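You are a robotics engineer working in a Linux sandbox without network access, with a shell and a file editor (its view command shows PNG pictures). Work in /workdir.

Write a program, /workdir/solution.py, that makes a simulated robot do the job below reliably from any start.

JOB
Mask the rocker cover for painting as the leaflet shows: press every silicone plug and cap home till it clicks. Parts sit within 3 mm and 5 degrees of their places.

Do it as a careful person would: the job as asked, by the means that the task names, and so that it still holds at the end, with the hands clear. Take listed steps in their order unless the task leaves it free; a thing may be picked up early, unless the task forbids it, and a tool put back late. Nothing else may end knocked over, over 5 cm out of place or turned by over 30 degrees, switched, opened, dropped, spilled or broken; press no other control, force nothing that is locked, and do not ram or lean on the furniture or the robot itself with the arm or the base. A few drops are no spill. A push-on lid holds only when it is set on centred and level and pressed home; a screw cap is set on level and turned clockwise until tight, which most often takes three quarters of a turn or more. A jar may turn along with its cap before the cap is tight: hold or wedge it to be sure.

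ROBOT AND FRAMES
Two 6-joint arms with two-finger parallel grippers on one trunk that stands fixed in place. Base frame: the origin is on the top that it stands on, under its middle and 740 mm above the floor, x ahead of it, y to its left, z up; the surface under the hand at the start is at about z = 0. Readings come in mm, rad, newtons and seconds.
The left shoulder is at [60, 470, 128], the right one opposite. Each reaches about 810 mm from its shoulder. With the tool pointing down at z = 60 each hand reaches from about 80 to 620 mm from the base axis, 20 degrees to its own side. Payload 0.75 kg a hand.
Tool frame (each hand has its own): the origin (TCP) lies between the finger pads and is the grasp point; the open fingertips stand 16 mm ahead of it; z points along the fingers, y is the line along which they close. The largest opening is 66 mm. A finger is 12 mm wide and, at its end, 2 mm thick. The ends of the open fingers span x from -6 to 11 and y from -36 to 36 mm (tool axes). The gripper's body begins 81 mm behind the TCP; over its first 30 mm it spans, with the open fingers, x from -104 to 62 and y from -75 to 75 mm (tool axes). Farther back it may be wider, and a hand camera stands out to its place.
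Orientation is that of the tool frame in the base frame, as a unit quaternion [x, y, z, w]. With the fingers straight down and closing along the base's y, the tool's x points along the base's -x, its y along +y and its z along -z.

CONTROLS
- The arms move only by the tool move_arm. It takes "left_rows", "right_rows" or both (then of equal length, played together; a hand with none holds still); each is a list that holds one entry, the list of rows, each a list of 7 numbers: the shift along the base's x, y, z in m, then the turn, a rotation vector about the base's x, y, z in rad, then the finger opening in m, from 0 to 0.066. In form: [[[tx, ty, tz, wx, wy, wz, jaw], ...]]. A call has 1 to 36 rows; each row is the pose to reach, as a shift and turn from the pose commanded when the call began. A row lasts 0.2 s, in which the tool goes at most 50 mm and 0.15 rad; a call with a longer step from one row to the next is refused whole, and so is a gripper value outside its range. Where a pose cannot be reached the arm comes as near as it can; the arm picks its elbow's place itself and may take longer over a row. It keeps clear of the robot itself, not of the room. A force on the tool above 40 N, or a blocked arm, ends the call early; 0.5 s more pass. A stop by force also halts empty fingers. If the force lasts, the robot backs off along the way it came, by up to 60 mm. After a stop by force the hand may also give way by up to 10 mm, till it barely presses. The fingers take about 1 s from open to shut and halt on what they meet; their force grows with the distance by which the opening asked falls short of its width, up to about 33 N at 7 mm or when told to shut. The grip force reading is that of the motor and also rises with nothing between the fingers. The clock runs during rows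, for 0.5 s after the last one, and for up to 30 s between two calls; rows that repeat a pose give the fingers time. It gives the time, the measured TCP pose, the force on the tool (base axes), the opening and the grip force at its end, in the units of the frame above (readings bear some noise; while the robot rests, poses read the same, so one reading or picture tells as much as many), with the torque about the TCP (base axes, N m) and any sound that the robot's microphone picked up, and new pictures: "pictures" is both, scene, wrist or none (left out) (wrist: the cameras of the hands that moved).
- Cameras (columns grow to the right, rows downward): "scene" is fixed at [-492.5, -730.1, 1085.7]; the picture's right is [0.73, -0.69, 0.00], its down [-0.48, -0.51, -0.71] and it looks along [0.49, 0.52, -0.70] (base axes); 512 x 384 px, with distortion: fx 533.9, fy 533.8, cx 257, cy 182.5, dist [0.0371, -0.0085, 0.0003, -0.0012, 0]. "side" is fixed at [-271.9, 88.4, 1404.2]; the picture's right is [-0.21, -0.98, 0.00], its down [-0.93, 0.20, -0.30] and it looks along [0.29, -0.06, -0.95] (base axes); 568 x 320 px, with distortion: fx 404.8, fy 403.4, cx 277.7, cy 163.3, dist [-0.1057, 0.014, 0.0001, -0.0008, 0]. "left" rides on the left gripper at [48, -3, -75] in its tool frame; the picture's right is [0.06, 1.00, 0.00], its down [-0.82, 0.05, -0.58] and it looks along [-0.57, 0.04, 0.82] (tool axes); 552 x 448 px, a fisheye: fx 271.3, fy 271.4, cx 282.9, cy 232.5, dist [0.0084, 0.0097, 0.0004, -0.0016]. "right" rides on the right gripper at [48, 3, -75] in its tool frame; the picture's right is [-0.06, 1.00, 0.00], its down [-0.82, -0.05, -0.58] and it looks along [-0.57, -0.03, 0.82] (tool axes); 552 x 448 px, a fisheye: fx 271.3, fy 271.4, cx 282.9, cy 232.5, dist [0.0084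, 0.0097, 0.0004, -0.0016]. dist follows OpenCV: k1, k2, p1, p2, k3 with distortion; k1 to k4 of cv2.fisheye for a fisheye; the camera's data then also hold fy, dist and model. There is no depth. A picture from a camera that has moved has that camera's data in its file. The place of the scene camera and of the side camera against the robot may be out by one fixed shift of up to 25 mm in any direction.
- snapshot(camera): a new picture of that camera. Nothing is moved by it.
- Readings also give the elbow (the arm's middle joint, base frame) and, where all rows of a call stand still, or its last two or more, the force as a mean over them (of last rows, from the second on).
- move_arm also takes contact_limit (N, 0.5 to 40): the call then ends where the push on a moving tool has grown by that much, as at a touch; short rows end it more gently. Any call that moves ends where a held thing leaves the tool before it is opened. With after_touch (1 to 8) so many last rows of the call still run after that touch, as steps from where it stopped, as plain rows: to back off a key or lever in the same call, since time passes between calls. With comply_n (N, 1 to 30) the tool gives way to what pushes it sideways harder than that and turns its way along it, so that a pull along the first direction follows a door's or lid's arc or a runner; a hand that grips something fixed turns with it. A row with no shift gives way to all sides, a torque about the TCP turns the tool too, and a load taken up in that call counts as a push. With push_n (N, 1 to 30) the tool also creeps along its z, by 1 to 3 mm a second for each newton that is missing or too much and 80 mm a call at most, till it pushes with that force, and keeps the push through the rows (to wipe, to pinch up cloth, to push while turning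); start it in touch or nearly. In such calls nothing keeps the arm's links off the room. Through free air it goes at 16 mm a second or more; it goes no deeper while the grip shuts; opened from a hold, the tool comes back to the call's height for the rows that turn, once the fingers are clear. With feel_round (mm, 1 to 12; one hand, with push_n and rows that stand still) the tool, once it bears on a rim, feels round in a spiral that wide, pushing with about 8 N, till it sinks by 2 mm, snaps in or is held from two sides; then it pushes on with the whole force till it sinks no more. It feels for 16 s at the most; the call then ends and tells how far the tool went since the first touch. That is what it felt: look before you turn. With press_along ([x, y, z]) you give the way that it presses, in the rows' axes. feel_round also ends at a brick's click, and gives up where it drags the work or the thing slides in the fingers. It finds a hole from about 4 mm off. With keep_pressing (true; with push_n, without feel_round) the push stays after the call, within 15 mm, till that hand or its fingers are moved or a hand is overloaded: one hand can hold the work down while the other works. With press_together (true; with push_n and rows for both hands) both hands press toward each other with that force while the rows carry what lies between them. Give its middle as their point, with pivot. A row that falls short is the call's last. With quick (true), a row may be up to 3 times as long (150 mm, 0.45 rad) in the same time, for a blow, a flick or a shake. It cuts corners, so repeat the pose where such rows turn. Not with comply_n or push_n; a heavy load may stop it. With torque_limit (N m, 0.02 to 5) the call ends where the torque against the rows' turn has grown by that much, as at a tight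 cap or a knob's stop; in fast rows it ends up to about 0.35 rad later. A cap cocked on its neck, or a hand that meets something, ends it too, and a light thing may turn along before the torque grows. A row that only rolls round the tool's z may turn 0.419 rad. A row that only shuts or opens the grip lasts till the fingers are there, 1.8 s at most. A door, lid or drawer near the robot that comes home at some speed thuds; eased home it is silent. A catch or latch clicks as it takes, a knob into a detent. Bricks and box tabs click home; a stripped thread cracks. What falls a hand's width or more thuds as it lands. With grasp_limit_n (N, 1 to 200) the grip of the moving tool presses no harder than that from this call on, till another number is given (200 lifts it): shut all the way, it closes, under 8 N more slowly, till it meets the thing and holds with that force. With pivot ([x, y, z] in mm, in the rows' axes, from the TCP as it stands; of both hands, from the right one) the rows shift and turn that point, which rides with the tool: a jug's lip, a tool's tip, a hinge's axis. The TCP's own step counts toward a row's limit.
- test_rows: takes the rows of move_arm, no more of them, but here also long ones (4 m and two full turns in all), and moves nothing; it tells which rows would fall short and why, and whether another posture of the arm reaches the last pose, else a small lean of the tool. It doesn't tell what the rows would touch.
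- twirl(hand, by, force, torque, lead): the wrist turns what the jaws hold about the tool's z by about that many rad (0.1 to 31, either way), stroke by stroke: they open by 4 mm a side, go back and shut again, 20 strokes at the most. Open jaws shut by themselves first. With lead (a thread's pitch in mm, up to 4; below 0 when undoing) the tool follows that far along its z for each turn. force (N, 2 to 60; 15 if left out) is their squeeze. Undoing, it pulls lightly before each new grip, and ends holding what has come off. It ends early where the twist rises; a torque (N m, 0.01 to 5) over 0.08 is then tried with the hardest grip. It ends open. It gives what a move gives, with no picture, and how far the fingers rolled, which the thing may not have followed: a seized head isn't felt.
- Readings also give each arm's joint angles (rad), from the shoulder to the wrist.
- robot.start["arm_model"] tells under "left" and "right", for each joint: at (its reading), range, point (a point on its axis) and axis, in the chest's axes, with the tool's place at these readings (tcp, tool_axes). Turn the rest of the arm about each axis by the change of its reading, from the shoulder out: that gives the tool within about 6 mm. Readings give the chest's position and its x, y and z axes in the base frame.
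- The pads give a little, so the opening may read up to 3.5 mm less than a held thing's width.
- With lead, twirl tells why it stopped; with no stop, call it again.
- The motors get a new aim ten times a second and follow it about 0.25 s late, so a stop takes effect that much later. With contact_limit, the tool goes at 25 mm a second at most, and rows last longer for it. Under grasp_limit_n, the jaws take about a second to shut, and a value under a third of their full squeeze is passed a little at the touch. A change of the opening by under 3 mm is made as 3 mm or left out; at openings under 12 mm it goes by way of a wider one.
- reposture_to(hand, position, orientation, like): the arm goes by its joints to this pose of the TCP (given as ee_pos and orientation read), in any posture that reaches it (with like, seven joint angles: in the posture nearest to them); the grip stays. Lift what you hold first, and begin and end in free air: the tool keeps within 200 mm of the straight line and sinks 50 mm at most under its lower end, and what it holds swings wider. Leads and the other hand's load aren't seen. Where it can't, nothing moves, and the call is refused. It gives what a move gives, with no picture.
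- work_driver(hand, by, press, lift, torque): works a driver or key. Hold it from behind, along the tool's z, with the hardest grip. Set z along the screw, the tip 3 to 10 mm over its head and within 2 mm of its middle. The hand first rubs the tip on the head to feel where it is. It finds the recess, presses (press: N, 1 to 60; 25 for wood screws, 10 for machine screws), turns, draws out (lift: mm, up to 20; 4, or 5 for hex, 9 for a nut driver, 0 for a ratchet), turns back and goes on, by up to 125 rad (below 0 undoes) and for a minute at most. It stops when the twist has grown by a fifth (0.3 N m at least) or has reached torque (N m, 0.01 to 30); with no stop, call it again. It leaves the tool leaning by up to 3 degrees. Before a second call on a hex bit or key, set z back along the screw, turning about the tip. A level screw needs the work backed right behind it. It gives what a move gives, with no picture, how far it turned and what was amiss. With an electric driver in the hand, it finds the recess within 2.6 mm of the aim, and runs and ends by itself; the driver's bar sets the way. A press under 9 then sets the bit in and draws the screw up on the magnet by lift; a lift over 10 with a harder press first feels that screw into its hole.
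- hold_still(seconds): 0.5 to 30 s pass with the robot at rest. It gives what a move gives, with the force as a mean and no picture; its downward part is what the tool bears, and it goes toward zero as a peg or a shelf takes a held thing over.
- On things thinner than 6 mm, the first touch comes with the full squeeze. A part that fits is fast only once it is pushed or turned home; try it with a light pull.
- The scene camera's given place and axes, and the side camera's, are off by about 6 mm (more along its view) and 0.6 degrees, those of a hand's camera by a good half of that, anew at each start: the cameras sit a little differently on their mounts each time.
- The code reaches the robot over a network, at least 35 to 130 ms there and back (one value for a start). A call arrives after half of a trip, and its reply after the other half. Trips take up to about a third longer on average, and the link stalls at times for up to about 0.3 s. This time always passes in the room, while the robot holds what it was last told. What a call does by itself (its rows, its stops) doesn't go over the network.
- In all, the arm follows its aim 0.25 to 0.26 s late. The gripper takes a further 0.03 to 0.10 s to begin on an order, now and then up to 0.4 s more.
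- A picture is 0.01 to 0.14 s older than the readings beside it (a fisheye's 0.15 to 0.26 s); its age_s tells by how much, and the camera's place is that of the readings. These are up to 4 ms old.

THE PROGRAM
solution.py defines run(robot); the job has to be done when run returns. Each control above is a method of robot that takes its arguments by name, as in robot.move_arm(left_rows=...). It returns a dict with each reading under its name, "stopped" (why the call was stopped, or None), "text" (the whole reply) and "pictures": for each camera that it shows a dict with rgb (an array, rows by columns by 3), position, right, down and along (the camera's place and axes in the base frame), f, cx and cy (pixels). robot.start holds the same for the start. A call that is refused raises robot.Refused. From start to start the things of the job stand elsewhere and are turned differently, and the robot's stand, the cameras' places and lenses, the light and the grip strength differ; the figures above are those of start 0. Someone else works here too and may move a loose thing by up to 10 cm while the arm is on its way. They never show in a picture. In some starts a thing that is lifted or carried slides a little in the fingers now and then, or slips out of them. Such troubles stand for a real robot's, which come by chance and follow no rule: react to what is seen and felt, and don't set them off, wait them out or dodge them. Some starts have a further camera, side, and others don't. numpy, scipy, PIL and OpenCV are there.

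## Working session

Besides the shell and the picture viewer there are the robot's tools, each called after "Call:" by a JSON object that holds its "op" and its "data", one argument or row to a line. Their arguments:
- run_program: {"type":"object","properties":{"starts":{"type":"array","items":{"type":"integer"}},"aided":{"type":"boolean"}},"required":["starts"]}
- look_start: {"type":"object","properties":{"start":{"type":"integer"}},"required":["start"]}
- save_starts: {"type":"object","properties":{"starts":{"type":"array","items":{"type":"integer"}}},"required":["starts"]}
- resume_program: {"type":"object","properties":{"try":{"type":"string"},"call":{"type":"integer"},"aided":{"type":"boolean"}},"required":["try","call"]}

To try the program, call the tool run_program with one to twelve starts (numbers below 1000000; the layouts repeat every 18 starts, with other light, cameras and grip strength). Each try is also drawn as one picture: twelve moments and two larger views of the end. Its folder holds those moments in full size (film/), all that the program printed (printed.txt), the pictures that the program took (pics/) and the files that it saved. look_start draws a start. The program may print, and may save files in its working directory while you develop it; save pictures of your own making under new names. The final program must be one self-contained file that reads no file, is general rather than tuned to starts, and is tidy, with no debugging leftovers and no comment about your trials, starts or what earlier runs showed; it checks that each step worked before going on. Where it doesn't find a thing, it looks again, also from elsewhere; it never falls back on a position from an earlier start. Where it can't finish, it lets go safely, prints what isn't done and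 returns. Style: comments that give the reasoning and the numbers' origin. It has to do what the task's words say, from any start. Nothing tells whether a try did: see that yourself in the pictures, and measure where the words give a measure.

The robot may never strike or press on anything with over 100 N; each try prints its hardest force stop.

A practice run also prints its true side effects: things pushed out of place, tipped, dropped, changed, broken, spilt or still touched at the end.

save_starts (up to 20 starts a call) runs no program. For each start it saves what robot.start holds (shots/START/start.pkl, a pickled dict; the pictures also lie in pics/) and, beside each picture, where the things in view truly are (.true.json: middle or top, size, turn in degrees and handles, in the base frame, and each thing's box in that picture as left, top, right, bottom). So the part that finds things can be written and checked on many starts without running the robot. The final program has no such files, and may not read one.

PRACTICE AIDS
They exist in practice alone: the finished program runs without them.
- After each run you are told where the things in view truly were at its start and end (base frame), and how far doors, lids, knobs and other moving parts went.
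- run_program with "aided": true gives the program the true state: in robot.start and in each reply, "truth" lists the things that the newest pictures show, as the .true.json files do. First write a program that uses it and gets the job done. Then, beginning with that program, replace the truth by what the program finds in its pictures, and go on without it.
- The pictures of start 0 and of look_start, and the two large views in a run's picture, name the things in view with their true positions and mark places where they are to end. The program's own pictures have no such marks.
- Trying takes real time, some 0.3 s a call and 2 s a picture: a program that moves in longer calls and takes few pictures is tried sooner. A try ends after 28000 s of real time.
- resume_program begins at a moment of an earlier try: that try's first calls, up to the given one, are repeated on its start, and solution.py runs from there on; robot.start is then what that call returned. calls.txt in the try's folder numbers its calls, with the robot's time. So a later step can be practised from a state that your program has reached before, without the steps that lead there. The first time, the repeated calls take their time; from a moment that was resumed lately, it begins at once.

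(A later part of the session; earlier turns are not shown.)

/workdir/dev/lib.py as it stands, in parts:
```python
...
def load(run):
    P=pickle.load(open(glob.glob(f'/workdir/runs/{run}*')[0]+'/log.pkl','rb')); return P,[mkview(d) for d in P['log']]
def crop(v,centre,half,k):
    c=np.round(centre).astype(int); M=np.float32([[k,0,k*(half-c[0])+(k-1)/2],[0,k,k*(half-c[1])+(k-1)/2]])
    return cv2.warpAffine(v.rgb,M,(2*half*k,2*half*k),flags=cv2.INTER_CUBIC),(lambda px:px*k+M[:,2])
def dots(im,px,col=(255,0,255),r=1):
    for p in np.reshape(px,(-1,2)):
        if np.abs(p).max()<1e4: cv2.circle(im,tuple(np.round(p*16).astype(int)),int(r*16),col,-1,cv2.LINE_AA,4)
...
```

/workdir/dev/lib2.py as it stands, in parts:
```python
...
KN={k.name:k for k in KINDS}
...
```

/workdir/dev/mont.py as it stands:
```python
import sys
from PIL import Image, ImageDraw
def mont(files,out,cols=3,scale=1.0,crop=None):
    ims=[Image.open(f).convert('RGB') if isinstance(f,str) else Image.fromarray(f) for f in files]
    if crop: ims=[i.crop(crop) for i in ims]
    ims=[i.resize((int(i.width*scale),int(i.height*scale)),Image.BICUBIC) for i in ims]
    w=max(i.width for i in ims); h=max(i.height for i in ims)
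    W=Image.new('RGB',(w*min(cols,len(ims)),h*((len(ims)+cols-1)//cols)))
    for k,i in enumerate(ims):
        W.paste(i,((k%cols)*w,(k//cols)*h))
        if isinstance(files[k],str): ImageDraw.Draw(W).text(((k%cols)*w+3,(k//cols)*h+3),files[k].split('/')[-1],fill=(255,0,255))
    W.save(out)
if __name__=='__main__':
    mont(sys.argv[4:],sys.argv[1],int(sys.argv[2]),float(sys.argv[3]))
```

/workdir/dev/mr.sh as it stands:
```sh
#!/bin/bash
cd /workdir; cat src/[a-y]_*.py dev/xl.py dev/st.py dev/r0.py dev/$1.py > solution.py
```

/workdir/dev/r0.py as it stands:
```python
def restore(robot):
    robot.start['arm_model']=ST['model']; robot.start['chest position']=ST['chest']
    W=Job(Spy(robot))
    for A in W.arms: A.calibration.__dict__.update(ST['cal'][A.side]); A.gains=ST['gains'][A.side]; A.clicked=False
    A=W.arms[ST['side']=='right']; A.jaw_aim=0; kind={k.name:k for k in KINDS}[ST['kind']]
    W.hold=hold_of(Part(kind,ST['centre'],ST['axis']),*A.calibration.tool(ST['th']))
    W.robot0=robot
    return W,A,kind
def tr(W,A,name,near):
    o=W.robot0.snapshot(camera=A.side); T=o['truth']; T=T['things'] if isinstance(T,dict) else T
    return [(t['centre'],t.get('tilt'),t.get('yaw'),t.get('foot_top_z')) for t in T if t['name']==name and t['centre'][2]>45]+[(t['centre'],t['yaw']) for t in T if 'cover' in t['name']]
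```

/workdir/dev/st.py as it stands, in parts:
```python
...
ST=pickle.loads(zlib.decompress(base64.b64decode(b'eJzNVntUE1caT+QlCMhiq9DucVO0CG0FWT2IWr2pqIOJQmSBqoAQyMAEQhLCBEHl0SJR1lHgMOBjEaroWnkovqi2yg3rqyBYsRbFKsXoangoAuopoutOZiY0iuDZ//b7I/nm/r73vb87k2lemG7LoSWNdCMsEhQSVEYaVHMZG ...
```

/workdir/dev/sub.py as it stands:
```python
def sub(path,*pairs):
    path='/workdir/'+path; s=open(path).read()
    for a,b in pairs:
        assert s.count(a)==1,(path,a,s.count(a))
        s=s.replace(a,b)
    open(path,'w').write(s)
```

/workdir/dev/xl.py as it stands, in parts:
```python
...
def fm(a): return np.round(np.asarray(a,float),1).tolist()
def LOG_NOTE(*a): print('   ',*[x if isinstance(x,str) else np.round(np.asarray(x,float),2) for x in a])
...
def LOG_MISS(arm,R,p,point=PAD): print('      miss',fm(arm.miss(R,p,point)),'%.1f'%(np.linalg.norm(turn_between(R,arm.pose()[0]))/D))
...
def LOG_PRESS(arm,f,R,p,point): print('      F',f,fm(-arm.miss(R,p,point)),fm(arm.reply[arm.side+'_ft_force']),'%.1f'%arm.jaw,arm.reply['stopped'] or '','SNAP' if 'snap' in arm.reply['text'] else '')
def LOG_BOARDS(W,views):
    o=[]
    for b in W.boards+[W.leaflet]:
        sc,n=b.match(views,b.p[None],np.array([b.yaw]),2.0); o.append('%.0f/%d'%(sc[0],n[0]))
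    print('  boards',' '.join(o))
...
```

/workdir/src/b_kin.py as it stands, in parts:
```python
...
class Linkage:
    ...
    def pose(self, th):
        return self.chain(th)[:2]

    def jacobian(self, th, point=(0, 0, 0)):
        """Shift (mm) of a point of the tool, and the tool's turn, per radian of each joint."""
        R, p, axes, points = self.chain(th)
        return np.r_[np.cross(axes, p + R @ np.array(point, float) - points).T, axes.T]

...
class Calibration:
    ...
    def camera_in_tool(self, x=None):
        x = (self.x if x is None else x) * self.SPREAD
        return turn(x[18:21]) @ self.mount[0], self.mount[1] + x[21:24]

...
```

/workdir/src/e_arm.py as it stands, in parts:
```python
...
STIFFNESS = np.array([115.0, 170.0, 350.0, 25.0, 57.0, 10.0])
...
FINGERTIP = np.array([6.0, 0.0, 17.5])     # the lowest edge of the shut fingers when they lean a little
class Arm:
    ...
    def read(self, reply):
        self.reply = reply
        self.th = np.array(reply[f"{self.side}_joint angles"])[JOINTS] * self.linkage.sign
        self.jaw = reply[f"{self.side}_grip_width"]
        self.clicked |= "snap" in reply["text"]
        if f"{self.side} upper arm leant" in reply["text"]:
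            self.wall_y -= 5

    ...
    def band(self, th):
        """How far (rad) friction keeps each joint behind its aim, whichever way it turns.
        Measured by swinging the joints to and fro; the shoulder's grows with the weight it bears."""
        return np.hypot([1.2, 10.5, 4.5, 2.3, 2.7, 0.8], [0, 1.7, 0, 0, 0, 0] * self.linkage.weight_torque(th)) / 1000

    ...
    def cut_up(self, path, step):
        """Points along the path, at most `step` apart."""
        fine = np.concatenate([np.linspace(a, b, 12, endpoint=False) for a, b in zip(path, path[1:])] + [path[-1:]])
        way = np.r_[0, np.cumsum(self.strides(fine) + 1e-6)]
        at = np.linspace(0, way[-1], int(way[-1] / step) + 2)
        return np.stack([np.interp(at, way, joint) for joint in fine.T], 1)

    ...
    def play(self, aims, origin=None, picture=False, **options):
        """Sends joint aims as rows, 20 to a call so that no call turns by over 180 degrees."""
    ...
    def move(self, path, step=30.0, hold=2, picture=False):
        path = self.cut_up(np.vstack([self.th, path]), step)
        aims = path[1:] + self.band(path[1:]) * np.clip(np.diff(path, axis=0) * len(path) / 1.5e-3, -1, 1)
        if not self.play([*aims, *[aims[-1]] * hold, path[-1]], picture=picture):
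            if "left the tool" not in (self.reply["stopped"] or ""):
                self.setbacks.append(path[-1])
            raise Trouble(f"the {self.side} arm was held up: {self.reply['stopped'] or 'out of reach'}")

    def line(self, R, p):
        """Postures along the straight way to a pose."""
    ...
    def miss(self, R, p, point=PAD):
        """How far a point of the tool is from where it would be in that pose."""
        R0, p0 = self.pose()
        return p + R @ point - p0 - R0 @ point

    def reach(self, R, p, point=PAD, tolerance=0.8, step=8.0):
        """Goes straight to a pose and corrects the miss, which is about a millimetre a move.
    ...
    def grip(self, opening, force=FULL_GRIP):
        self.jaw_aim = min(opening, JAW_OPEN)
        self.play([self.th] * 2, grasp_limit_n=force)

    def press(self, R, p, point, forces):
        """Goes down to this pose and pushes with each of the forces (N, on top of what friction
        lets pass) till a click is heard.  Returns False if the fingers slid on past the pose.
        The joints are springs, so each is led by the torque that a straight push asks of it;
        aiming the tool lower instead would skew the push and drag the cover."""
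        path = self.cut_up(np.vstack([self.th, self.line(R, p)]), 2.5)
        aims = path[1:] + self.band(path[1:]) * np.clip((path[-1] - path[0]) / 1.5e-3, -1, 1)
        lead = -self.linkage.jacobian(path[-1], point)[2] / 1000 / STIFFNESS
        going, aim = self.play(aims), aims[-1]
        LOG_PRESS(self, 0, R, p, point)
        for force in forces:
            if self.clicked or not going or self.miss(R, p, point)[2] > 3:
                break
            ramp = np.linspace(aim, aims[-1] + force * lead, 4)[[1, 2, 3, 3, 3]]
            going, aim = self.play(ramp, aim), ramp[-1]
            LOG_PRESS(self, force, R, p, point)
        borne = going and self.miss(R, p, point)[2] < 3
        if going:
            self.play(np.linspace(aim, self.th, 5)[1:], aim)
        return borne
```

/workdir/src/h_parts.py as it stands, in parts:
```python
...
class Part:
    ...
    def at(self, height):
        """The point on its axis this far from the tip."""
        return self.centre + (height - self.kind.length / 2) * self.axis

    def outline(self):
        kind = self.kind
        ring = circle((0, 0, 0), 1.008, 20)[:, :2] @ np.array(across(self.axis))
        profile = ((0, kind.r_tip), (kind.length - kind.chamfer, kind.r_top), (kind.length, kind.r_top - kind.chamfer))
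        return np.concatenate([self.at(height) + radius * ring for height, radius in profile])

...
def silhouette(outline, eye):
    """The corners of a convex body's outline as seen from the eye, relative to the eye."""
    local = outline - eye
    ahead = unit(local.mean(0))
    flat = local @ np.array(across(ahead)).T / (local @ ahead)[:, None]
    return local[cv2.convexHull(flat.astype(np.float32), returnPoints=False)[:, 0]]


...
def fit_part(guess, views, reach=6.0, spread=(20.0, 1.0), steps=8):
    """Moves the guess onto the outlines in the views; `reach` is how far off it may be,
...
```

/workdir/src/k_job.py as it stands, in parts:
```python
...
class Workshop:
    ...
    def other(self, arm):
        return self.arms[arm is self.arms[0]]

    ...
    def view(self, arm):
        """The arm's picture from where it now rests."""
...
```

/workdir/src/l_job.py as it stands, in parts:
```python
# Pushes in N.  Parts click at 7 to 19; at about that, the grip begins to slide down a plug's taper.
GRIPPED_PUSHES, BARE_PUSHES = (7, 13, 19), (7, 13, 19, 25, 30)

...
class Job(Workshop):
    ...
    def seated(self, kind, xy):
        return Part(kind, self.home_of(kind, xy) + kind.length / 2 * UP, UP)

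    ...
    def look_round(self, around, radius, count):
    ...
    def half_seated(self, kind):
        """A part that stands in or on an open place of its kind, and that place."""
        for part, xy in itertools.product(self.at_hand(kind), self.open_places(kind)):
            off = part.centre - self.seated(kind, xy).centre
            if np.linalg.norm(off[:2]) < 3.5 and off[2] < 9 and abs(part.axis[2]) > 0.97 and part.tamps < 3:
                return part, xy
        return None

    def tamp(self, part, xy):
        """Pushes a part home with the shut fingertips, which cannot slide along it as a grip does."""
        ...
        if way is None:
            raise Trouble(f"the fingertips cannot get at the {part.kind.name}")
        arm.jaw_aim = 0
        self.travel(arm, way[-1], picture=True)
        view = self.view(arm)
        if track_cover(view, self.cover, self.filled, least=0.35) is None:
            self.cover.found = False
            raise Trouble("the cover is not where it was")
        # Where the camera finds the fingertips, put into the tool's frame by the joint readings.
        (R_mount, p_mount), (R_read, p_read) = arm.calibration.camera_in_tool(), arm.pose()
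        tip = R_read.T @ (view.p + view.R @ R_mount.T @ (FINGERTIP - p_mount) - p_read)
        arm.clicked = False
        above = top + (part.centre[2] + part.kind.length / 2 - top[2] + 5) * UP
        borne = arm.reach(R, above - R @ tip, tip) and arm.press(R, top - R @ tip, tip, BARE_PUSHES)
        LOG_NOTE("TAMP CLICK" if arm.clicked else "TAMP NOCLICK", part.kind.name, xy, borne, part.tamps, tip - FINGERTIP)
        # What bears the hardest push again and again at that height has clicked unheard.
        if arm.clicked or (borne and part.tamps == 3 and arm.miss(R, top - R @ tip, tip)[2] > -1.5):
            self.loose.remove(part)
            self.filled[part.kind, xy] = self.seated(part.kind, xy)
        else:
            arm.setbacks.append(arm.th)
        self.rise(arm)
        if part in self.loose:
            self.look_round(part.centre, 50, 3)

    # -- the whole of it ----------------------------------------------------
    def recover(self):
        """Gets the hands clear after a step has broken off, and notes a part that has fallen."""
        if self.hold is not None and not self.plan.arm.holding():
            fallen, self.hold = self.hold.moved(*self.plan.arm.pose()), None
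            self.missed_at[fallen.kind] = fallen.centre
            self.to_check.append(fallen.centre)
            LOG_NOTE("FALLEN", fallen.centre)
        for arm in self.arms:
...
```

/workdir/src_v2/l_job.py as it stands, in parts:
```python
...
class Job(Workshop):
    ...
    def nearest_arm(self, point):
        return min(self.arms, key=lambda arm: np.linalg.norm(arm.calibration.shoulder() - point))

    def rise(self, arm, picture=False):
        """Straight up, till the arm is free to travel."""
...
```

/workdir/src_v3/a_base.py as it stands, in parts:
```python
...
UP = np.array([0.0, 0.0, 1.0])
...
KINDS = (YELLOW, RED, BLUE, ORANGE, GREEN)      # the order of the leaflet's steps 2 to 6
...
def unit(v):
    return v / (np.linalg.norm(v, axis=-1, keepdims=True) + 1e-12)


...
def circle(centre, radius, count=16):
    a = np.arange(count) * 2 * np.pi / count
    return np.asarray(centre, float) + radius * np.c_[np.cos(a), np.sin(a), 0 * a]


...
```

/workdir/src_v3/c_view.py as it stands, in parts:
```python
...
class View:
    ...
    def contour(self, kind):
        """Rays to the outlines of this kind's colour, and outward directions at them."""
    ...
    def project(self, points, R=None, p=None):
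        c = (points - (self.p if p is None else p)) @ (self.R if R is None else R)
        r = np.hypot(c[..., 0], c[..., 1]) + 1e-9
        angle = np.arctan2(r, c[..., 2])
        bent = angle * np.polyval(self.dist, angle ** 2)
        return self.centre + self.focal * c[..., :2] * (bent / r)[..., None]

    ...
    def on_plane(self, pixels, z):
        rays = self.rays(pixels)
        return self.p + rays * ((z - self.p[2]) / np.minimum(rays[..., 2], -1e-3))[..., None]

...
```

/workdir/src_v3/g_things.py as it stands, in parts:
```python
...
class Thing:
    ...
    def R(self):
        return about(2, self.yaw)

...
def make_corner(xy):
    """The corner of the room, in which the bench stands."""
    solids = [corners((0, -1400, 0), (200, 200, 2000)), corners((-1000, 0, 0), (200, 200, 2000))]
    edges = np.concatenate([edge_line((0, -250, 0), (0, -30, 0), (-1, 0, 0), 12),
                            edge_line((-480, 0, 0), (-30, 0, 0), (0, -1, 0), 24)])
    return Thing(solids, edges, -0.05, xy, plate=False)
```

Call:
{"op": "resume_program", "data": {
  "try": "032_start70",
  "call": 231,
  "aided": true
}}

```text
start 70: the program ran to its end; ended at 584 s after 13 calls; force stops 0; side effects: mk plug3 is still touched; picture: runs/033_start70/film.png
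truly, at the start (base frame, mm): yellow filler plug middle [66.0, 293.0, 16.0], turned 126.0 degrees; red well plug middle [116.0, 238.0, 28.0], turned -90.0 degrees; red well plug middle [207.0, 363.0, 12.0], turned 150.0 degrees; red well plug middle [288.0, 239.0, 12.0], turned -126.0 degrees; blue thread plug middle [259.0, 332.0, 18.0], turned -151.0 degrees; blue thread plug middle [151.0, 277.0, 18.0], turned -59.0 degrees; blue thread plug middle [220.0, 229.0, 18.0], turned 78.0 degrees; blue thread plug middle [112.0, 342.0, 18.0], turned 112.0 degrees; orange stub cap middle [148.0, -361.0, 9.0], turned -101.0 degrees; orange stub cap middle [245.0, -301.0, 21.0], turned 153.0 degrees; green stud cap middle [199.0, -250.0, 18.0], turned 103.0 degrees; green stud cap middle [59.0, -283.0, 6.0], turned -109.0 degrees; green stud cap middle [186.0, -318.0, 18.0], turned 109.0 degrees; green stud cap middle [282.0, -228.0, 6.0], turned -127.0 degrees; masking leaflet middle [421.0, 45.0, 133.0], turned -92.0 degrees; rocker cover middle [170.0, -10.0, 34.0], turned -90.0 degrees
truly, at the end (base frame, mm): yellow filler plug middle [126.0, 110.0, 60.0], turned -106.0 degrees; red well plug middle [170.0, 70.0, 60.0], turned -36.0 degrees; red well plug middle [170.0, -90.0, 60.0], turned -83.0 degrees; red well plug middle [170.0, -10.0, 60.0], turned 47.0 degrees; blue thread plug middle [169.0, -141.0, 59.0], turned 50.0 degrees; blue thread plug middle [150.0, 277.0, 18.0], turned -60.0 degrees; blue thread plug middle [220.0, 230.0, 18.0], turned 78.0 degrees; blue thread plug middle [112.0, 344.0, 18.0], turned 106.0 degrees; orange stub cap middle [148.0, -361.0, 9.0], turned -101.0 degrees; orange stub cap middle [245.0, -301.0, 21.0], turned 153.0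 degrees; green stud cap middle [199.0, -250.0, 18.0], turned 103.0 degrees; green stud cap middle [59.0, -283.0, 6.0], turned -109.0 degrees; green stud cap middle [186.0, -318.0, 18.0], turned 109.0 degrees; green stud cap middle [282.0, -228.0, 6.0], turned -127.0 degrees; rocker cover middle [170.0, -10.0, 34.0], turned -90.0 degrees; cap board middle [169.0, -275.0, 11.0], turned -90.0 degrees
[([170.0, -141.0, 62.0], 8, 52.0, [46.0, 78.0]), ([170.0, -10.0, 34.0], -90.0)]
      F 0 [-0.2, 0.1, 2.7] [-1.3, 1.4, 4.2] 13.8  
         [([170.0, -142.0, 61.0], 9, 52.0, [45.0, 77.0]), ([170.0, -10.0, 34.0], -90.0)]
      F 7 [-0.0, 0.5, 0.1] [-1.1, 0.7, 12.4] 13.8  
         [([170.0, -142.0, 60.0], 9, 52.0, [43.0, 76.0]), ([170.0, -10.0, 34.0], -90.0)]
      F 13 [-0.3, 2.2, -1.1] [1.6, -2.1, 23.4] 13.8  
         [([170.0, -141.0, 59.0], 13, 51.0, [42.0, 76.0]), ([170.0, -10.0, 34.0], -90.0)]
      F 19 [0.4, 3.5, -2.9] [2.4, -10.3, 31.2] 13.8  
         [([170.0, -140.0, 59.0], 16, 52.0, [41.0, 76.0]), ([170.0, -10.0, 34.0], -90.0)]
[([170.0, -140.0, 59.0], 16, 51.0, [42.0, 77.0]), ([170.0, -10.0, 34.0], -90.0)]
[([169.0, -141.0, 59.0], 12, 50.0, [42.0, 76.0]), ([170.0, -10.0, 34.0], -90.0)]
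```

```bash
cd /workdir/dev; cat > t9.py <<'EOF'
from lib2 import *
def gains(V):
    for v in V: v.contours={}
for run in sys.argv[1:]:
    P,V=load(run); gains(V); ev=P['ev']
    for n,e in enumerate(ev):
        if e[0]=='held' and (n+1==len(ev) or ev[n+1][0]!='held' or 0):
            k=KN[e[2]]; g=Part(k,e[3],e[4]); vs=[V[i] for i in e[1]]
            out=[]
            for s in (0.02,0.06,0.3):
                f=fit_part(g,vs,6.0,(4.0,s)); out.append('%s %.2f'%(fm(f.axis[:2]/D),f.support))
            sd=np.sqrt(np.linalg.eigvalsh(f.covariance[3:,3:])[1:])/D
            T=vs[0].truth; T=T['things'] if isinstance(T,dict) else T
            t=[t['tilt'] for t in T if t['name']==k.name and t['centre'][2]>65] if T else None
            print(run[-2:],e[1][0],k.name[:3],*out,'sd',fm(sd),t)
EOF
python3 t9.py 032_start70 032_start54 032_start63 024_start22 027_start31 2>&1 | sed 's/, /,/g'
```

```text
70 43 yel [1.0,-1.5] 0.78 [1.7,-2.1] 0.78 [2.0,-2.2] 0.78 sd [0.8,1.0] None
70 48 red [0.2,0.2] 0.59 [0.7,0.2] 0.57 [1.0,0.1] 0.57 sd [1.3,2.3] None
70 55 red [0.7,-0.1] 0.77 [1.3,0.3] 0.75 [1.3,0.3] 0.75 sd [0.6,0.6] None
70 64 red [0.4,0.1] 0.73 [1.6,0.6] 0.76 [2.1,0.9] 0.76 sd [0.8,0.9] None
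70 71 blu [0.4,0.5] 0.59 [0.3,0.7] 0.60 [0.3,0.9] 0.60 sd [0.9,2.1] None
54 31 yel [0.6,0.0] 0.90 [1.0,0.0] 0.91 [1.1,-0.0] 0.91 sd [0.7,0.9] None
54 36 red [0.0,0.1] 0.66 [1.2,-1.7] 0.66 [1.5,-2.8] 0.68 sd [0.9,1.5] None
54 41 red [0.4,0.6] 0.65 [1.8,1.0] 0.67 [2.4,1.0] 0.67 sd [0.9,1.2] None
54 49 red [-0.3,0.1] 0.75 [-0.1,0.3] 0.75 [-0.0,0.4] 0.75 sd [0.8,1.0] None
54 54 blu [0.6,-1.3] 0.54 [0.8,-2.3] 0.64 [0.7,-2.6] 0.64 sd [0.8,1.6] None
54 61 blu [-0.6,-0.7] 0.61 [-0.7,-1.4] 0.61 [-0.7,-1.9] 0.61 sd [0.8,1.7] None
63 38 yel [0.0,-1.0] 0.68 [0.2,-1.4] 0.68 [0.2,-1.4] 0.68 sd [0.6,0.8] None
63 45 red [-0.6,-0.6] 0.56 [-0.3,-2.0] 0.57 [0.1,-2.7] 0.57 sd [1.0,1.9] None
63 52 red [-1.2,-0.2] 0.54 [-2.3,-1.8] 0.56 [-2.9,-3.5] 0.58 sd [0.9,2.0] None
63 57 red [0.5,0.4] 0.65 [1.2,1.3] 0.65 [1.4,1.7] 0.65 sd [1.0,1.2] None
63 64 blu [0.7,0.4] 0.62 [1.4,1.3] 0.63 [1.5,1.9] 0.64 sd [1.0,2.0] None
63 71 blu [0.5,0.1] 0.55 [1.1,0.5] 0.55 [1.6,-0.1] 0.55 sd [1.3,2.7] None
63 82 blu [0.3,0.3] 0.64 [0.4,0.9] 0.65 [0.3,1.3] 0.65 sd [0.9,2.1] None
63 91 blu [0.2,0.4] 0.73 [0.5,0.8] 0.74 [0.6,0.9] 0.74 sd [0.7,1.3] None
63 102 ora [0.4,1.2] 0.68 [0.5,0.7] 0.68 [0.6,0.4] 0.68 sd [1.0,1.7] None
63 109 ora [0.2,-1.4] 0.74 [0.6,-2.2] 0.74 [0.8,-2.5] 0.74 sd [1.1,1.4] None
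63 124 gre [-0.4,-0.8] 0.75 [-1.3,-1.0] 0.74 [-1.7,-1.2] 0.75 sd [1.3,2.4] None
63 133 gre [0.7,0.2] 0.67 [1.2,-0.2] 0.67 [1.5,-1.2] 0.66 sd [1.5,2.9] None
63 142 gre [-0.3,-0.2] 0.72 [-1.6,-1.6] 0.74 [-2.1,-2.6] 0.74 sd [1.3,2.3] None
63 153 gre [-0.5,0.2] 0.85 [-0.9,0.8] 0.85 [-1.0,1.2] 0.85 sd [1.0,2.1] None
22 46 ora [-0.9,0.5] 0.08 [-1.3,0.7] 0.08 [-5.5,3.2] 0.10 sd [4.9,17.2] None
22 117 gre [-0.0,0.8] 0.72 [-0.1,1.7] 0.72 [-0.2,2.1] 0.72 sd [1.2,1.6] None
22 128 gre [0.9,0.6] 0.54 [5.6,4.4] 0.75 [7.8,8.2] 0.77 sd [1.8,4.4] None
31 39 ora [-1.2,0.1] 0.62 [-3.8,-0.9] 0.62 [-5.4,-1.6] 0.58 sd [1.0,1.8] None
31 50 ora [-1.8,-0.6] 0.42 [-4.7,-1.3] 0.44 [-8.7,-2.4] 0.42 sd [1.2,2.2] None
31 61 gre [0.1,0.4] 0.65 [1.4,1.1] 0.68 [2.9,1.9] 0.69 sd [1.3,2.1] None
31 70 gre [-1.9,-0.7] 0.80 [-2.8,-1.3] 0.81 [-3.1,-1.7] 0.82 sd [1.0,1.8] None
31 77 gre [0.6,0.1] 0.70 [1.4,0.1] 0.70 [1.6,0.1] 0.70 sd [1.1,1.9] None
31 94 gre [-0.8,0.5] 0.66 [-1.2,1.4] 0.67 [-1.3,1.9] 0.67 sd [1.1,2.0] None
```

```bash
cd /workdir/dev; cat > e18.py <<'EOF'
def run(robot):
    W,A,kind=restore(robot); R,tip=A.pose()[0],W.hold.at(0); home=ST['home']
    print(tr(W,A,kind.name,0)); print('hold',W.hold.centre,W.hold.axis,tip)
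    for h in (12,9,6,3,0.4):
        A.move(A.line(R,home-R@tip+h*UP),step=2.5); LOG_PRESS(A,-1,R,home-R@tip,tip); print('        ',tr(W,A,kind.name,0))
EOF
./mr.sh e18
```

```text
(no output)
```

Call:
{"op": "resume_program", "data": {
  "try": "032_start70",
  "call": 230,
  "aided": true
}}

```text
start 70: the program ran to its end; ended at 580 s after 11 calls; force stops 0; side effects: mk plug5 is still touched; picture: runs/034_start70/film.png
truly, at the start (base frame, mm): yellow filler plug middle [66.0, 293.0, 16.0], turned 126.0 degrees; red well plug middle [116.0, 238.0, 28.0], turned -90.0 degrees; red well plug middle [207.0, 363.0, 12.0], turned 150.0 degrees; red well plug middle [288.0, 239.0, 12.0], turned -126.0 degrees; blue thread plug middle [259.0, 332.0, 18.0], turned -151.0 degrees; blue thread plug middle [151.0, 277.0, 18.0], turned -59.0 degrees; blue thread plug middle [220.0, 229.0, 18.0], turned 78.0 degrees; blue thread plug middle [112.0, 342.0, 18.0], turned 112.0 degrees; orange stub cap middle [148.0, -361.0, 9.0], turned -101.0 degrees; orange stub cap middle [245.0, -301.0, 21.0], turned 153.0 degrees; green stud cap middle [199.0, -250.0, 18.0], turned 103.0 degrees; green stud cap middle [59.0, -283.0, 6.0], turned -109.0 degrees; green stud cap middle [186.0, -318.0, 18.0], turned 109.0 degrees; green stud cap middle [282.0, -228.0, 6.0], turned -127.0 degrees; masking leaflet middle [421.0, 45.0, 133.0], turned -92.0 degrees; rocker cover middle [170.0, -10.0, 34.0], turned -90.0 degrees
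truly, at the end (base frame, mm): yellow filler plug middle [126.0, 110.0, 60.0], turned -106.0 degrees; red well plug middle [170.0, 70.0, 60.0], turned -36.0 degrees; red well plug middle [170.0, -90.0, 60.0], turned -83.0 degrees; red well plug middle [170.0, -10.0, 60.0], turned 47.0 degrees; blue thread plug middle [170.0, -142.0, 61.0], turned 52.0 degrees; blue thread plug middle [150.0, 277.0, 18.0], turned -60.0 degrees; blue thread plug middle [220.0, 230.0, 18.0], turned 78.0 degrees; blue thread plug middle [112.0, 344.0, 18.0], turned 106.0 degrees; orange stub cap middle [148.0, -361.0, 9.0], turned -101.0 degrees; orange stub cap middle [245.0, -301.0, 21.0], turned 153.0 degrees; green stud cap middle [199.0, -250.0, 18.0], turned 103.0 degrees; green stud cap middle [59.0, -283.0, 6.0], turned -109.0 degrees; green stud cap middle [186.0, -318.0, 18.0], turned 109.0 degrees; green stud cap middle [282.0, -228.0, 6.0], turned -127.0 degrees; rocker cover middle [170.0, -10.0, 34.0], turned -90.0 degrees; cap board middle [169.0, -275.0, 11.0], turned -90.0 degrees
[([170.0, -142.0, 73.0], 5, 52.0, [57.0, 89.0]), ([170.0, -10.0, 34.0], -90.0)]
hold [ 8.21 -0.12 20.21] [-0.71  0.   -0.7 ] [18.73 -0.15 30.54]
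      F -1 [-1.0, 1.7, 10.1] [1.4, -1.5, -1.2] 13.2  
         [([169.0, -140.0, 70.0], 5, 52.0, [54.0, 85.0]), ([170.0, -10.0, 34.0], -90.0)]
      F -1 [-0.7, 0.3, 10.5] [-1.4, 4.9, -1.6] 13.2  
         [([170.0, -141.0, 70.0], 5, 52.0, [54.0, 86.0]), ([170.0, -10.0, 34.0], -90.0)]
      F -1 [-1.5, -0.4, 7.5] [1.4, -1.8, -0.8] 13.2  
         [([170.0, -141.0, 66.0], 5, 52.0, [50.0, 82.0]), ([170.0, -10.0, 34.0], -90.0)]
      F -1 [-0.9, -0.2, 3.2] [-0.9, 0.6, -0.1] 13.8  
         [([170.0, -142.0, 62.0], 5, 52.0, [47.0, 78.0]), ([170.0, -10.0, 34.0], -90.0)]
      F -1 [-0.5, -0.2, 1.0] [-0.2, 0.6, 0.3] 13.8  
         [([170.0, -142.0, 61.0], 5, 52.0, [45.0, 76.0]), ([170.0, -10.0, 34.0], -90.0)]
```

```bash
cd /workdir/dev; cat > e18.py <<'EOF'
def press2(self,R,p,point,forces,gain,show):
    path = self.cut_up(np.vstack([self.th, self.line(R, p)]), 2.5)
    aims = path[1:] + self.band(path[1:]) * np.clip((path[-1] - path[0]) / 1.5e-3, -1, 1)
    give = self.pose()[0] @ self.linkage.pose(self.th)[0].T @ self.linkage.jacobian(path[-1], point)[:3] / 1000 / STIFFNESS
    going, aim = self.play(aims), aims[-1]; aside=np.zeros(2)
    LOG_PRESS(self, 0, R, p, point); show()
    for force in forces:
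        if self.clicked or not going or self.miss(R, p, point)[2] > 3: break
        aside=np.clip(aside+gain*self.miss(R,p,point)[:2],-8,8)
        ramp = np.linspace(aim, aims[-1] + np.r_[aside,-force]@give, 3)[[1, 2, 2, 2]]
        going, aim = self.play(ramp, aim), ramp[-1]
        LOG_PRESS(self, force, R, p, point); print('   aside',fm(aside)); show()
    if going: self.play(np.linspace(aim, self.th, 5)[1:], aim)
def run(robot):
    W,A,kind=restore(robot); R,tip=A.pose()[0],W.hold.at(0); home=ST['home']
    show=lambda:print('        ',tr(W,A,kind.name,0)[0])
    show()
    A.move(A.line(R,home-R@tip+0.4*UP),step=2.5); show()
    press2(A,R,home-R@tip,tip,(4,8,11,14,17,20),1.5,show); show()
    A.grip(24); show()
    o=robot.snapshot(camera='left'); T=o['truth']; T=T['things'] if isinstance(T,dict) else T
    print([(t['name'][:3],t['tilt']) for t in T if t['centre'][2]>45])
EOF
./mr.sh e18
```

```text
(no output)
```

Call:
{"op": "resume_program", "data": {
  "try": "032_start70",
  "call": 230,
  "aided": true
}}

```text
start 70: the program ran to its end; ended at 587 s after 22 calls; force stops 0; side effects: mk plug3 is still touched; picture: runs/035_start70/film.png
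truly, at the start (base frame, mm): yellow filler plug middle [66.0, 293.0, 16.0], turned 126.0 degrees; red well plug middle [116.0, 238.0, 28.0], turned -90.0 degrees; red well plug middle [207.0, 363.0, 12.0], turned 150.0 degrees; red well plug middle [288.0, 239.0, 12.0], turned -126.0 degrees; blue thread plug middle [259.0, 332.0, 18.0], turned -151.0 degrees; blue thread plug middle [151.0, 277.0, 18.0], turned -59.0 degrees; blue thread plug middle [220.0, 229.0, 18.0], turned 78.0 degrees; blue thread plug middle [112.0, 342.0, 18.0], turned 112.0 degrees; orange stub cap middle [148.0, -361.0, 9.0], turned -101.0 degrees; orange stub cap middle [245.0, -301.0, 21.0], turned 153.0 degrees; green stud cap middle [199.0, -250.0, 18.0], turned 103.0 degrees; green stud cap middle [59.0, -283.0, 6.0], turned -109.0 degrees; green stud cap middle [186.0, -318.0, 18.0], turned 109.0 degrees; green stud cap middle [282.0, -228.0, 6.0], turned -127.0 degrees; masking leaflet middle [421.0, 45.0, 133.0], turned -92.0 degrees; rocker cover middle [170.0, -10.0, 34.0], turned -90.0 degrees
truly, at the end (base frame, mm): yellow filler plug middle [126.0, 110.0, 60.0], turned -106.0 degrees; red well plug middle [170.0, 70.0, 60.0], turned -36.0 degrees; red well plug middle [170.0, -90.0, 60.0], turned -83.0 degrees; red well plug middle [170.0, -10.0, 60.0], turned 47.0 degrees; blue thread plug middle [170.0, -141.0, 59.0], turned 52.0 degrees; blue thread plug middle [150.0, 277.0, 18.0], turned -60.0 degrees; blue thread plug middle [220.0, 230.0, 18.0], turned 78.0 degrees; blue thread plug middle [112.0, 344.0, 18.0], turned 106.0 degrees; orange stub cap middle [148.0, -361.0, 9.0], turned -101.0 degrees; orange stub cap middle [245.0, -301.0, 21.0], turned 153.0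 degrees; green stud cap middle [199.0, -250.0, 18.0], turned 103.0 degrees; green stud cap middle [59.0, -283.0, 6.0], turned -109.0 degrees; green stud cap middle [186.0, -318.0, 18.0], turned 109.0 degrees; green stud cap middle [282.0, -228.0, 6.0], turned -127.0 degrees; rocker cover middle [170.0, -10.0, 34.0], turned -90.0 degrees; cap board middle [169.0, -275.0, 11.0], turned -90.0 degrees
         ([170.0, -142.0, 73.0], 5, 52.0, [57.0, 89.0])
         ([170.0, -140.0, 63.0], 6, 52.0, [47.0, 78.0])
      F 0 [-0.7, 0.7, 1.5] [-5.1, 12.5, 3.8] 13.8  
         ([170.0, -142.0, 61.0], 9, 51.0, [45.0, 77.0])
      F 4 [0.3, 0.0, 1.7] [0.5, 2.2, 10.9] 13.8  
   aside [1.1, -1.0]
         ([170.0, -142.0, 61.0], 8, 51.0, [44.0, 77.0])
      F 8 [-0.8, 0.1, 1.1] [-4.1, 5.8, 12.4] 13.8  
   aside [0.7, -1.1]
         ([170.0, -142.0, 60.0], 7, 51.0, [44.0, 76.0])
      F 11 [-0.0, -0.0, -0.2] [-2.6, 3.2, 17.5] 13.8  
   aside [1.8, -1.3]
         ([170.0, -142.0, 59.0], 7, 51.0, [43.0, 75.0])
      F 14 [0.2, 0.3, -0.9] [2.6, -7.9, 25.0] 13.8  
   aside [1.8, -1.3]
         ([171.0, -142.0, 59.0], 7, 51.0, [42.0, 75.0])
      F 17 [-0.1, 2.1, -2.3] [-1.0, 1.8, 26.6] 13.8  
   aside [1.6, -1.7]
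         ([171.0, -141.0, 59.0], 11, 50.0, [42.0, 75.0])
      F 20 [-0.1, 2.4, -3.5] [-0.1, 1.0, 29.6] 13.5  
   aside [1.7, -4.8]
         ([170.0, -141.0, 59.0], 13, 51.0, [42.0, 76.0])
         ([170.0, -141.0, 59.0], 13, 52.0, [42.0, 76.0])
         ([170.0, -141.0, 59.0], 13, 52.0, [42.0, 76.0])
[('yel', 0), ('red', 0), ('red', 0), ('red', 0), ('blu', 13)]
```

```bash
cd /workdir/dev; cat > h6.py <<'EOF'
from lib2 import *
P,V=load(sys.argv[1]); ims=[]
for v in V: v.contours={}
for e in P['ev']:
    if e[0]=='held' and e[1][0] in [int(a) for a in sys.argv[2:]]:
        k=KN[e[2]]; fit=Part(k,e[5],e[6])
        for i in e[1]:
            v=V[i]; half=int(26*271/np.linalg.norm(v.p-fit.centre)); z=max(1,round(230/half))
            im,f=crop(v,v.project(fit.centre),half,z); im=np.clip(im*(1.5 if im.mean()<90 else 1.0),0,255).astype(np.uint8)
            sil=silhouette(fit.outline(),v.p)+v.p; cv2.polylines(im,[np.round(f(v.project(sil))*16).astype(np.int32)],True,(255,0,255),1,cv2.LINE_AA,4)
            dots(im,f(v.project(v.p+100*v.contour(k)[0])),(0,255,255),1.2)
            dots(im,f(v.project(circle(e[7]+(k.z_mouth-k.z_home)*UP,k.r_fit,30))),(255,255,0),1)
            for c in cv2.findContours(v.hidden,cv2.RETR_LIST,cv2.CHAIN_APPROX_NONE)[0]: dots(im,f(c[::2,0].astype(float)),(255,255,255),0.7)
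            ims+= [cv2.resize(im,(460,460))]; print(i,fm(v.p-fit.centre))
mont(ims,'/workdir/v/a.png',2)
EOF
python3 h6.py 032_start70 67 71
```

```text
67 [33.3, 88.0, 34.5]
68 [66.8, -150.9, 9.6]
71 [32.3, 87.5, 31.4]
72 [69.7, -147.7, 48.8]
```

View /workdir/v/a.png

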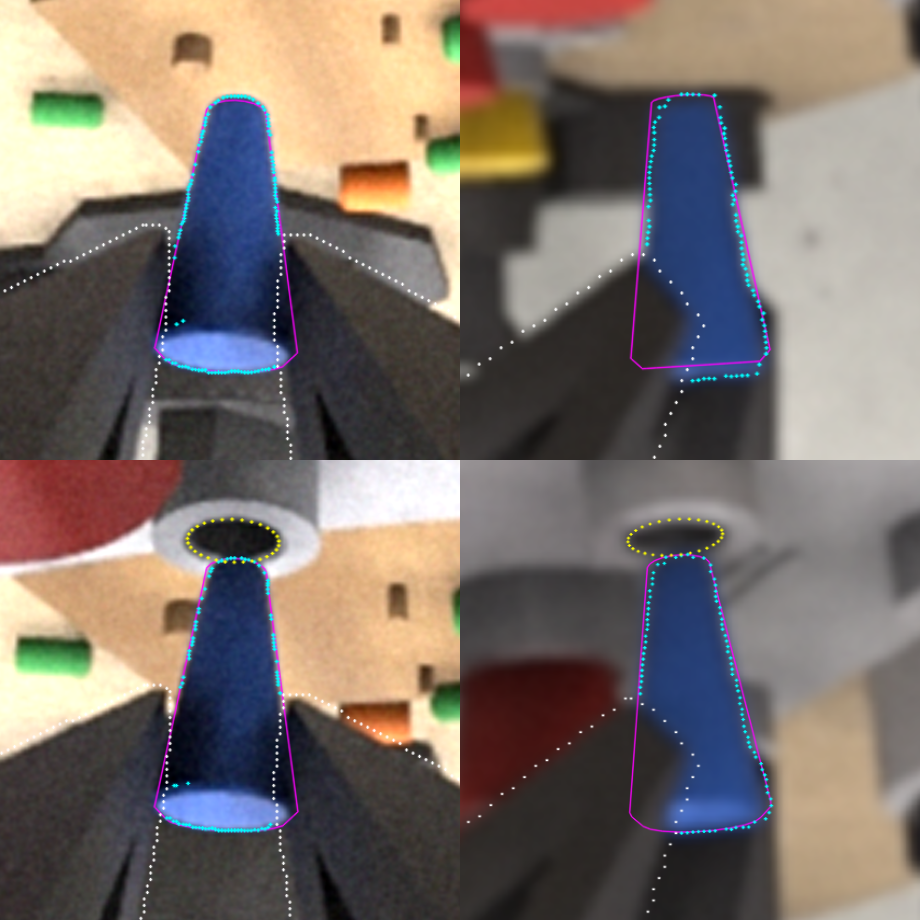

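```bash
cd /workdir/dev; cat > e18.py <<'EOF'
def press2(self,R,p,point,pushes,show):
    path = self.cut_up(np.vstack([self.th, self.line(R, p)]), 2.5)
    aims = path[1:] + self.band(path[1:]) * np.clip((path[-1] - path[0]) / 1.5e-3, -1, 1)
    give = self.pose()[0] @ self.linkage.pose(self.th)[0].T @ self.linkage.jacobian(path[-1], point)[:3] / 1000 / STIFFNESS
    going, aim = self.play(aims), aims[-1]
    LOG_PRESS(self, 0, R, p, point); show()
    for push in pushes:
        if self.clicked or not going or self.miss(R, p, point)[2] > 3: break
        ramp = np.linspace(aim, aims[-1] + push@give, 4)[[1, 2, 3, 3, 3]]
        going, aim = self.play(ramp, aim), ramp[-1]
        LOG_PRESS(self, fm(push), R, p, point); show()
    if going: self.play(np.linspace(aim, self.th, 5)[1:], aim)
def run(robot):
    W,A,kind=restore(robot); R,tip=A.pose()[0],W.hold.at(0); home=ST['home']
    show=lambda:print('        ',tr(W,A,kind.name,0)[-2:] if 0 else tr(W,A,kind.name,0))
    A.move(A.line(R,home-R@tip+0.4*UP),step=2.5); show()
    u=unit(np.cross(R[:,1],UP)); v=np.cross(UP,u); print(u)
    P=[-7*UP,-13*UP]+[a*(np.cos(t)*u+np.sin(t)*v)-13*UP for a,t in ((5,0),(5,np.pi),(7,0.6),(7,np.pi-0.6),(7,-0.6),(7,np.pi+0.6),(7,1.57),(7,-1.57))]
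    press2(A,R,home-R@tip,tip,P,show); show()
    A.grip(24); show()
EOF
./mr.sh e18
```

```text
(no output)
```

Call:
{"op": "resume_program", "data": {
  "try": "032_start70",
  "call": 230,
  "aided": true
}}

```text
start 70: the program ran to its end; ended at 585 s after 16 calls; force stops 0; side effects: mk plug3 is still touched; picture: runs/036_start70/film.png
truly, at the start (base frame, mm): yellow filler plug middle [66.0, 293.0, 16.0], turned 126.0 degrees; red well plug middle [116.0, 238.0, 28.0], turned -90.0 degrees; red well plug middle [207.0, 363.0, 12.0], turned 150.0 degrees; red well plug middle [288.0, 239.0, 12.0], turned -126.0 degrees; blue thread plug middle [259.0, 332.0, 18.0], turned -151.0 degrees; blue thread plug middle [151.0, 277.0, 18.0], turned -59.0 degrees; blue thread plug middle [220.0, 229.0, 18.0], turned 78.0 degrees; blue thread plug middle [112.0, 342.0, 18.0], turned 112.0 degrees; orange stub cap middle [148.0, -361.0, 9.0], turned -101.0 degrees; orange stub cap middle [245.0, -301.0, 21.0], turned 153.0 degrees; green stud cap middle [199.0, -250.0, 18.0], turned 103.0 degrees; green stud cap middle [59.0, -283.0, 6.0], turned -109.0 degrees; green stud cap middle [186.0, -318.0, 18.0], turned 109.0 degrees; green stud cap middle [282.0, -228.0, 6.0], turned -127.0 degrees; masking leaflet middle [421.0, 45.0, 133.0], turned -92.0 degrees; rocker cover middle [170.0, -10.0, 34.0], turned -90.0 degrees
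truly, at the end (base frame, mm): yellow filler plug middle [126.0, 110.0, 60.0], turned -106.0 degrees; red well plug middle [170.0, 70.0, 60.0], turned -36.0 degrees; red well plug middle [170.0, -90.0, 60.0], turned -83.0 degrees; red well plug middle [170.0, -10.0, 60.0], turned 47.0 degrees; blue thread plug middle [170.0, -140.0, 59.0], turned 52.0 degrees; blue thread plug middle [150.0, 277.0, 18.0], turned -60.0 degrees; blue thread plug middle [220.0, 230.0, 18.0], turned 78.0 degrees; blue thread plug middle [112.0, 344.0, 18.0], turned 106.0 degrees; orange stub cap middle [148.0, -361.0, 9.0], turned -101.0 degrees; orange stub cap middle [245.0, -301.0, 21.0], turned 153.0 degrees; green stud cap middle [199.0, -250.0, 18.0], turned 103.0 degrees; green stud cap middle [59.0, -283.0, 6.0], turned -109.0 degrees; green stud cap middle [186.0, -318.0, 18.0], turned 109.0 degrees; green stud cap middle [282.0, -228.0, 6.0], turned -127.0 degrees; rocker cover middle [170.0, -10.0, 34.0], turned -90.0 degrees; cap board middle [169.0, -275.0, 11.0], turned -90.0 degrees
         [([170.0, -141.0, 62.0], 10, 52.0, [46.0, 79.0]), ([170.0, -10.0, 34.0], -90.0)]
[-0.38 -0.92  0.  ]
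      F 0 [-0.6, 0.3, 1.9] [-4.9, 14.3, 3.7] 13.8  
         [([170.0, -142.0, 61.0], 8, 51.0, [45.0, 77.0]), ([170.0, -10.0, 34.0], -90.0)]
      F [-0.0, -0.0, -7.0] [-0.9, 0.2, 0.6] [-1.6, 7.3, 10.9] 13.8  
         [([170.0, -142.0, 60.0], 8, 51.0, [44.0, 76.0]), ([170.0, -10.0, 34.0], -90.0)]
      F [-0.0, -0.0, -13.0] [-1.2, 1.2, -1.2] [2.1, -2.1, 22.3] 13.8  
         [([169.0, -141.0, 59.0], 9, 50.0, [42.0, 75.0]), ([170.0, -10.0, 34.0], -90.0)]
      F [-1.9, -4.6, -13.0] [-2.5, 0.5, -1.2] [5.4, -0.1, 19.8] 13.8  
         [([169.0, -142.0, 59.0], 9, 51.0, [42.0, 75.0]), ([170.0, -10.0, 34.0], -90.0)]
      F [1.9, 4.6, -13.0] [-0.5, 3.3, -3.5] [-2.3, -4.8, 20.4] 13.5  
         [([170.0, -140.0, 59.0], 15, 52.0, [41.0, 76.0]), ([170.0, -10.0, 34.0], -90.0)]
         [([170.0, -140.0, 59.0], 15, 51.0, [42.0, 76.0]), ([170.0, -10.0, 34.0], -90.0)]
         [([170.0, -140.0, 59.0], 14, 52.0, [42.0, 76.0]), ([170.0, -10.0, 34.0], -90.0)]
```

```bash
cd /workdir/dev; cp -r ../src ../src_v4; python3 - <<'EOF'
from sub import sub
s=open('/workdir/src/e_arm.py').read()
i=s.index('    def press(')
s=s[:i]+'''    def press(self, R, p, point, pushes):
        """Goes down to this pose and pushes till a click is heard, or the fingers slide on past it.
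        Each push is a force (N, on top of what friction lets pass) and a shift sideways (x, y).
        The joints are springs, so each is led by the torque that a straight push asks of it;
        aiming the tool lower instead would skew the push and drag the cover.  Under the push
        a part tends to keel over, so each mm of sideways miss is met with 2 N more."""
        path = self.cut_up(np.vstack([self.th, self.line(R, p)]), 2.5)
        aims = path[1:] + self.band(path[1:]) * np.clip((path[-1] - path[0]) / 1.5e-3, -1, 1)
        to_world = self.pose()[0] @ self.linkage.pose(self.th)[0].T
        give = to_world @ self.linkage.jacobian(path[-1], point)[:3] / 1000 / STIFFNESS
        going, aim, aside = self.play(aims), aims[-1], np.zeros(2)
        LOG_PRESS(self, 0, R, p, point)
        for force, *shift in pushes:
            miss = self.miss(R, p, point)
            if self.clicked or not going or miss[2] > 3:
                break
            aside = np.clip(aside + 2 * (miss[:2] + shift), -10, 10)
            ramp = np.linspace(aim, aims[-1] + np.r_[aside, -force] @ give, 4)[[1, 2, 3, 3]]
            going, aim = self.play(ramp, aim), ramp[-1]
            LOG_PRESS(self, fm([force, *shift, *aside]), R, p, point)
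        if going:
            self.play(np.linspace(aim, self.th, 5)[1:], aim)
'''
open('/workdir/src/e_arm.py','w').write(s)
s=open('/workdir/src/l_job.py').read()
i=s.index('        # Where the camera finds the fingertips'); j=s.index('    # -- the whole of it')
s=s[:i]+'''        # Where the camera finds the fingertips, put into the tool's frame by the joint readings.
        (R_mount, p_mount), (R_read, p_read) = arm.calibration.camera_in_tool(), arm.pose()
        tip = R_read.T @ (view.p + view.R @ R_mount.T @ (FINGERTIP - p_mount) - p_read)
        seen = fit_part(part, [view], 3.0, (2.0, 0.15)).at(part.kind.length)
        seen = view.on_plane(view.project(seen), max(top[2], part.at(part.kind.length)[2]))
        upright = (top - seen)[:2]
        pushes = [(force, *upright + shift) for force, *shift in BARE_PUSHES]
        arm.clicked = False
        LOG_NOTE("tamp", upright, part.centre, part.axis)
        if arm.reach(R, seen + 5 * UP - R @ tip, tip):
            arm.press(R, np.r_[seen[:2], top[2]] - R @ tip, tip, pushes)
        LOG_NOTE("TAMP CLICK" if arm.clicked else "TAMP NOCLICK", part.kind.name, xy, part.tamps, tip - FINGERTIP)
        if arm.clicked:
            self.loose.remove(part)
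            self.filled[part.kind, xy] = self.seated(part.kind, xy)
        else:
            arm.setbacks.append(arm.th)
        self.rise(arm)
        if part in self.loose:
            self.look_round(part.centre, 50, 3)

'''+s[j:]
s=s.replace('''GRIPPED_PUSHES, BARE_PUSHES = (7, 13, 19), (7, 13, 19, 25, 30)''','''GRIPPED_PUSHES = [(force, 0, 0) for force in (6, 10, 13, 16, 19)]
BARE_PUSHES = ([(force, 0, 0) for force in (3, 3, 7, 11, 15, 18)]
               + [(18, 2 * np.cos(2.5 * k), 2 * np.sin(2.5 * k)) for k in range(5) for _ in range(2)])''')
open('/workdir/src/l_job.py','w').write(s)
EOF
cat >> r0.py <<'EOF'
def restore2(robot):
    W,A,kind=restore(robot); W.cover.found=True; W.surveyed=True; W.hold=None
    W.corner=make_corner((400,605)); W.arms[0].wall_y=605
    K={k.name:k for k in KINDS}
    for n,xy in ST['filled']: W.filled[K[n],xy]=W.seated(K[n],xy)
    for B in W.arms: B.jaw_aim=B.jaw
    return W,A,kind
EOF
cat > e19.py <<'EOF'
def run(robot):
    W,A,kind=restore2(robot); xy=tuple(int(round(c)) for c in ST['home'][:2])
    global LOG_PRESS,LOG_BOARDS,LOG_MISS
    old=LOG_PRESS; LOG_BOARDS=LOG_MISS=lambda *a:0
    def LOG_PRESS(arm,f,R,p,point): print('F',f,fm(-arm.miss(R,p,point)),fm(arm.reply[arm.side+'_ft_force']),arm.clicked,tr(W,W.other(arm),kind.name,0)[:-1] or tr(W,arm,kind.name,0)[:-1])
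    W.rise(A); part=W.seated(kind,xy); W.loose=[part]; W.look_round(part.centre,50,3)
    print(tr(W,W.nearest_arm(part.centre),kind.name,0))
    while h:=W.half_seated(kind): W.tamp(*h)
EOF
./mr.sh e19
```

```text
(no output)
```

Call:
{"op": "resume_program", "data": {
  "try": "032_start70",
  "call": 237,
  "aided": true
}}

```text
start 70: the program ran to its end; ended at 609 s after 8 calls; force stops 0; side effects: none; picture: runs/037_start70/film.png
truly, at the start (base frame, mm): yellow filler plug middle [66.0, 293.0, 16.0], turned 126.0 degrees; red well plug middle [116.0, 238.0, 28.0], turned -90.0 degrees; red well plug middle [207.0, 363.0, 12.0], turned 150.0 degrees; red well plug middle [288.0, 239.0, 12.0], turned -126.0 degrees; blue thread plug middle [259.0, 332.0, 18.0], turned -151.0 degrees; blue thread plug middle [151.0, 277.0, 18.0], turned -59.0 degrees; blue thread plug middle [220.0, 229.0, 18.0], turned 78.0 degrees; blue thread plug middle [112.0, 342.0, 18.0], turned 112.0 degrees; orange stub cap middle [148.0, -361.0, 9.0], turned -101.0 degrees; orange stub cap middle [245.0, -301.0, 21.0], turned 153.0 degrees; green stud cap middle [199.0, -250.0, 18.0], turned 103.0 degrees; green stud cap middle [59.0, -283.0, 6.0], turned -109.0 degrees; green stud cap middle [186.0, -318.0, 18.0], turned 109.0 degrees; green stud cap middle [282.0, -228.0, 6.0], turned -127.0 degrees; masking leaflet middle [421.0, 45.0, 133.0], turned -92.0 degrees; rocker cover middle [170.0, -10.0, 34.0], turned -90.0 degrees
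truly, at the end (base frame, mm): yellow filler plug middle [126.0, 110.0, 60.0], turned -106.0 degrees; red well plug middle [170.0, 70.0, 60.0], turned -36.0 degrees; red well plug middle [170.0, -90.0, 60.0], turned -83.0 degrees; red well plug middle [170.0, -10.0, 60.0], turned 47.0 degrees; blue thread plug middle [170.0, -140.0, 59.0], turned 50.0 degrees; blue thread plug middle [150.0, 277.0, 18.0], turned -60.0 degrees; blue thread plug middle [220.0, 230.0, 18.0], turned 78.0 degrees; blue thread plug middle [112.0, 344.0, 18.0], turned 106.0 degrees; orange stub cap middle [148.0, -361.0, 9.0], turned -101.0 degrees; orange stub cap middle [245.0, -301.0, 21.0], turned 153.0 degrees; green stud cap middle [199.0, -250.0, 18.0], turned 103.0 degrees; green stud cap middle [59.0, -283.0, 6.0], turned -109.0 degrees; green stud cap middle [186.0, -318.0, 18.0], turned 109.0 degrees; green stud cap middle [282.0, -228.0, 6.0], turned -127.0 degrees; cap board middle [169.0, -275.0, 11.0], turned -90.0 degrees; rocker cover middle [170.0, -10.0, 34.0], turned -90.0 degrees
[([170.0, -140.0, 59.0], 14, 50.0, [42.0, 76.0]), ([170.0, -10.0, 34.0], -90.0)]
```

```bash
cd /workdir/dev; python3 - <<'EOF'
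from sub import sub
sub('src/l_job.py',("np.linalg.norm(off[:2]) < 3.5 and off[2] < 9 and abs(part.axis[2]) > 0.97","np.linalg.norm(off[:2]) < 5 and off[2] < 9 and abs(part.axis[2]) > 0.9"))
EOF
./mr.sh e19
```

```text
(no output)
```

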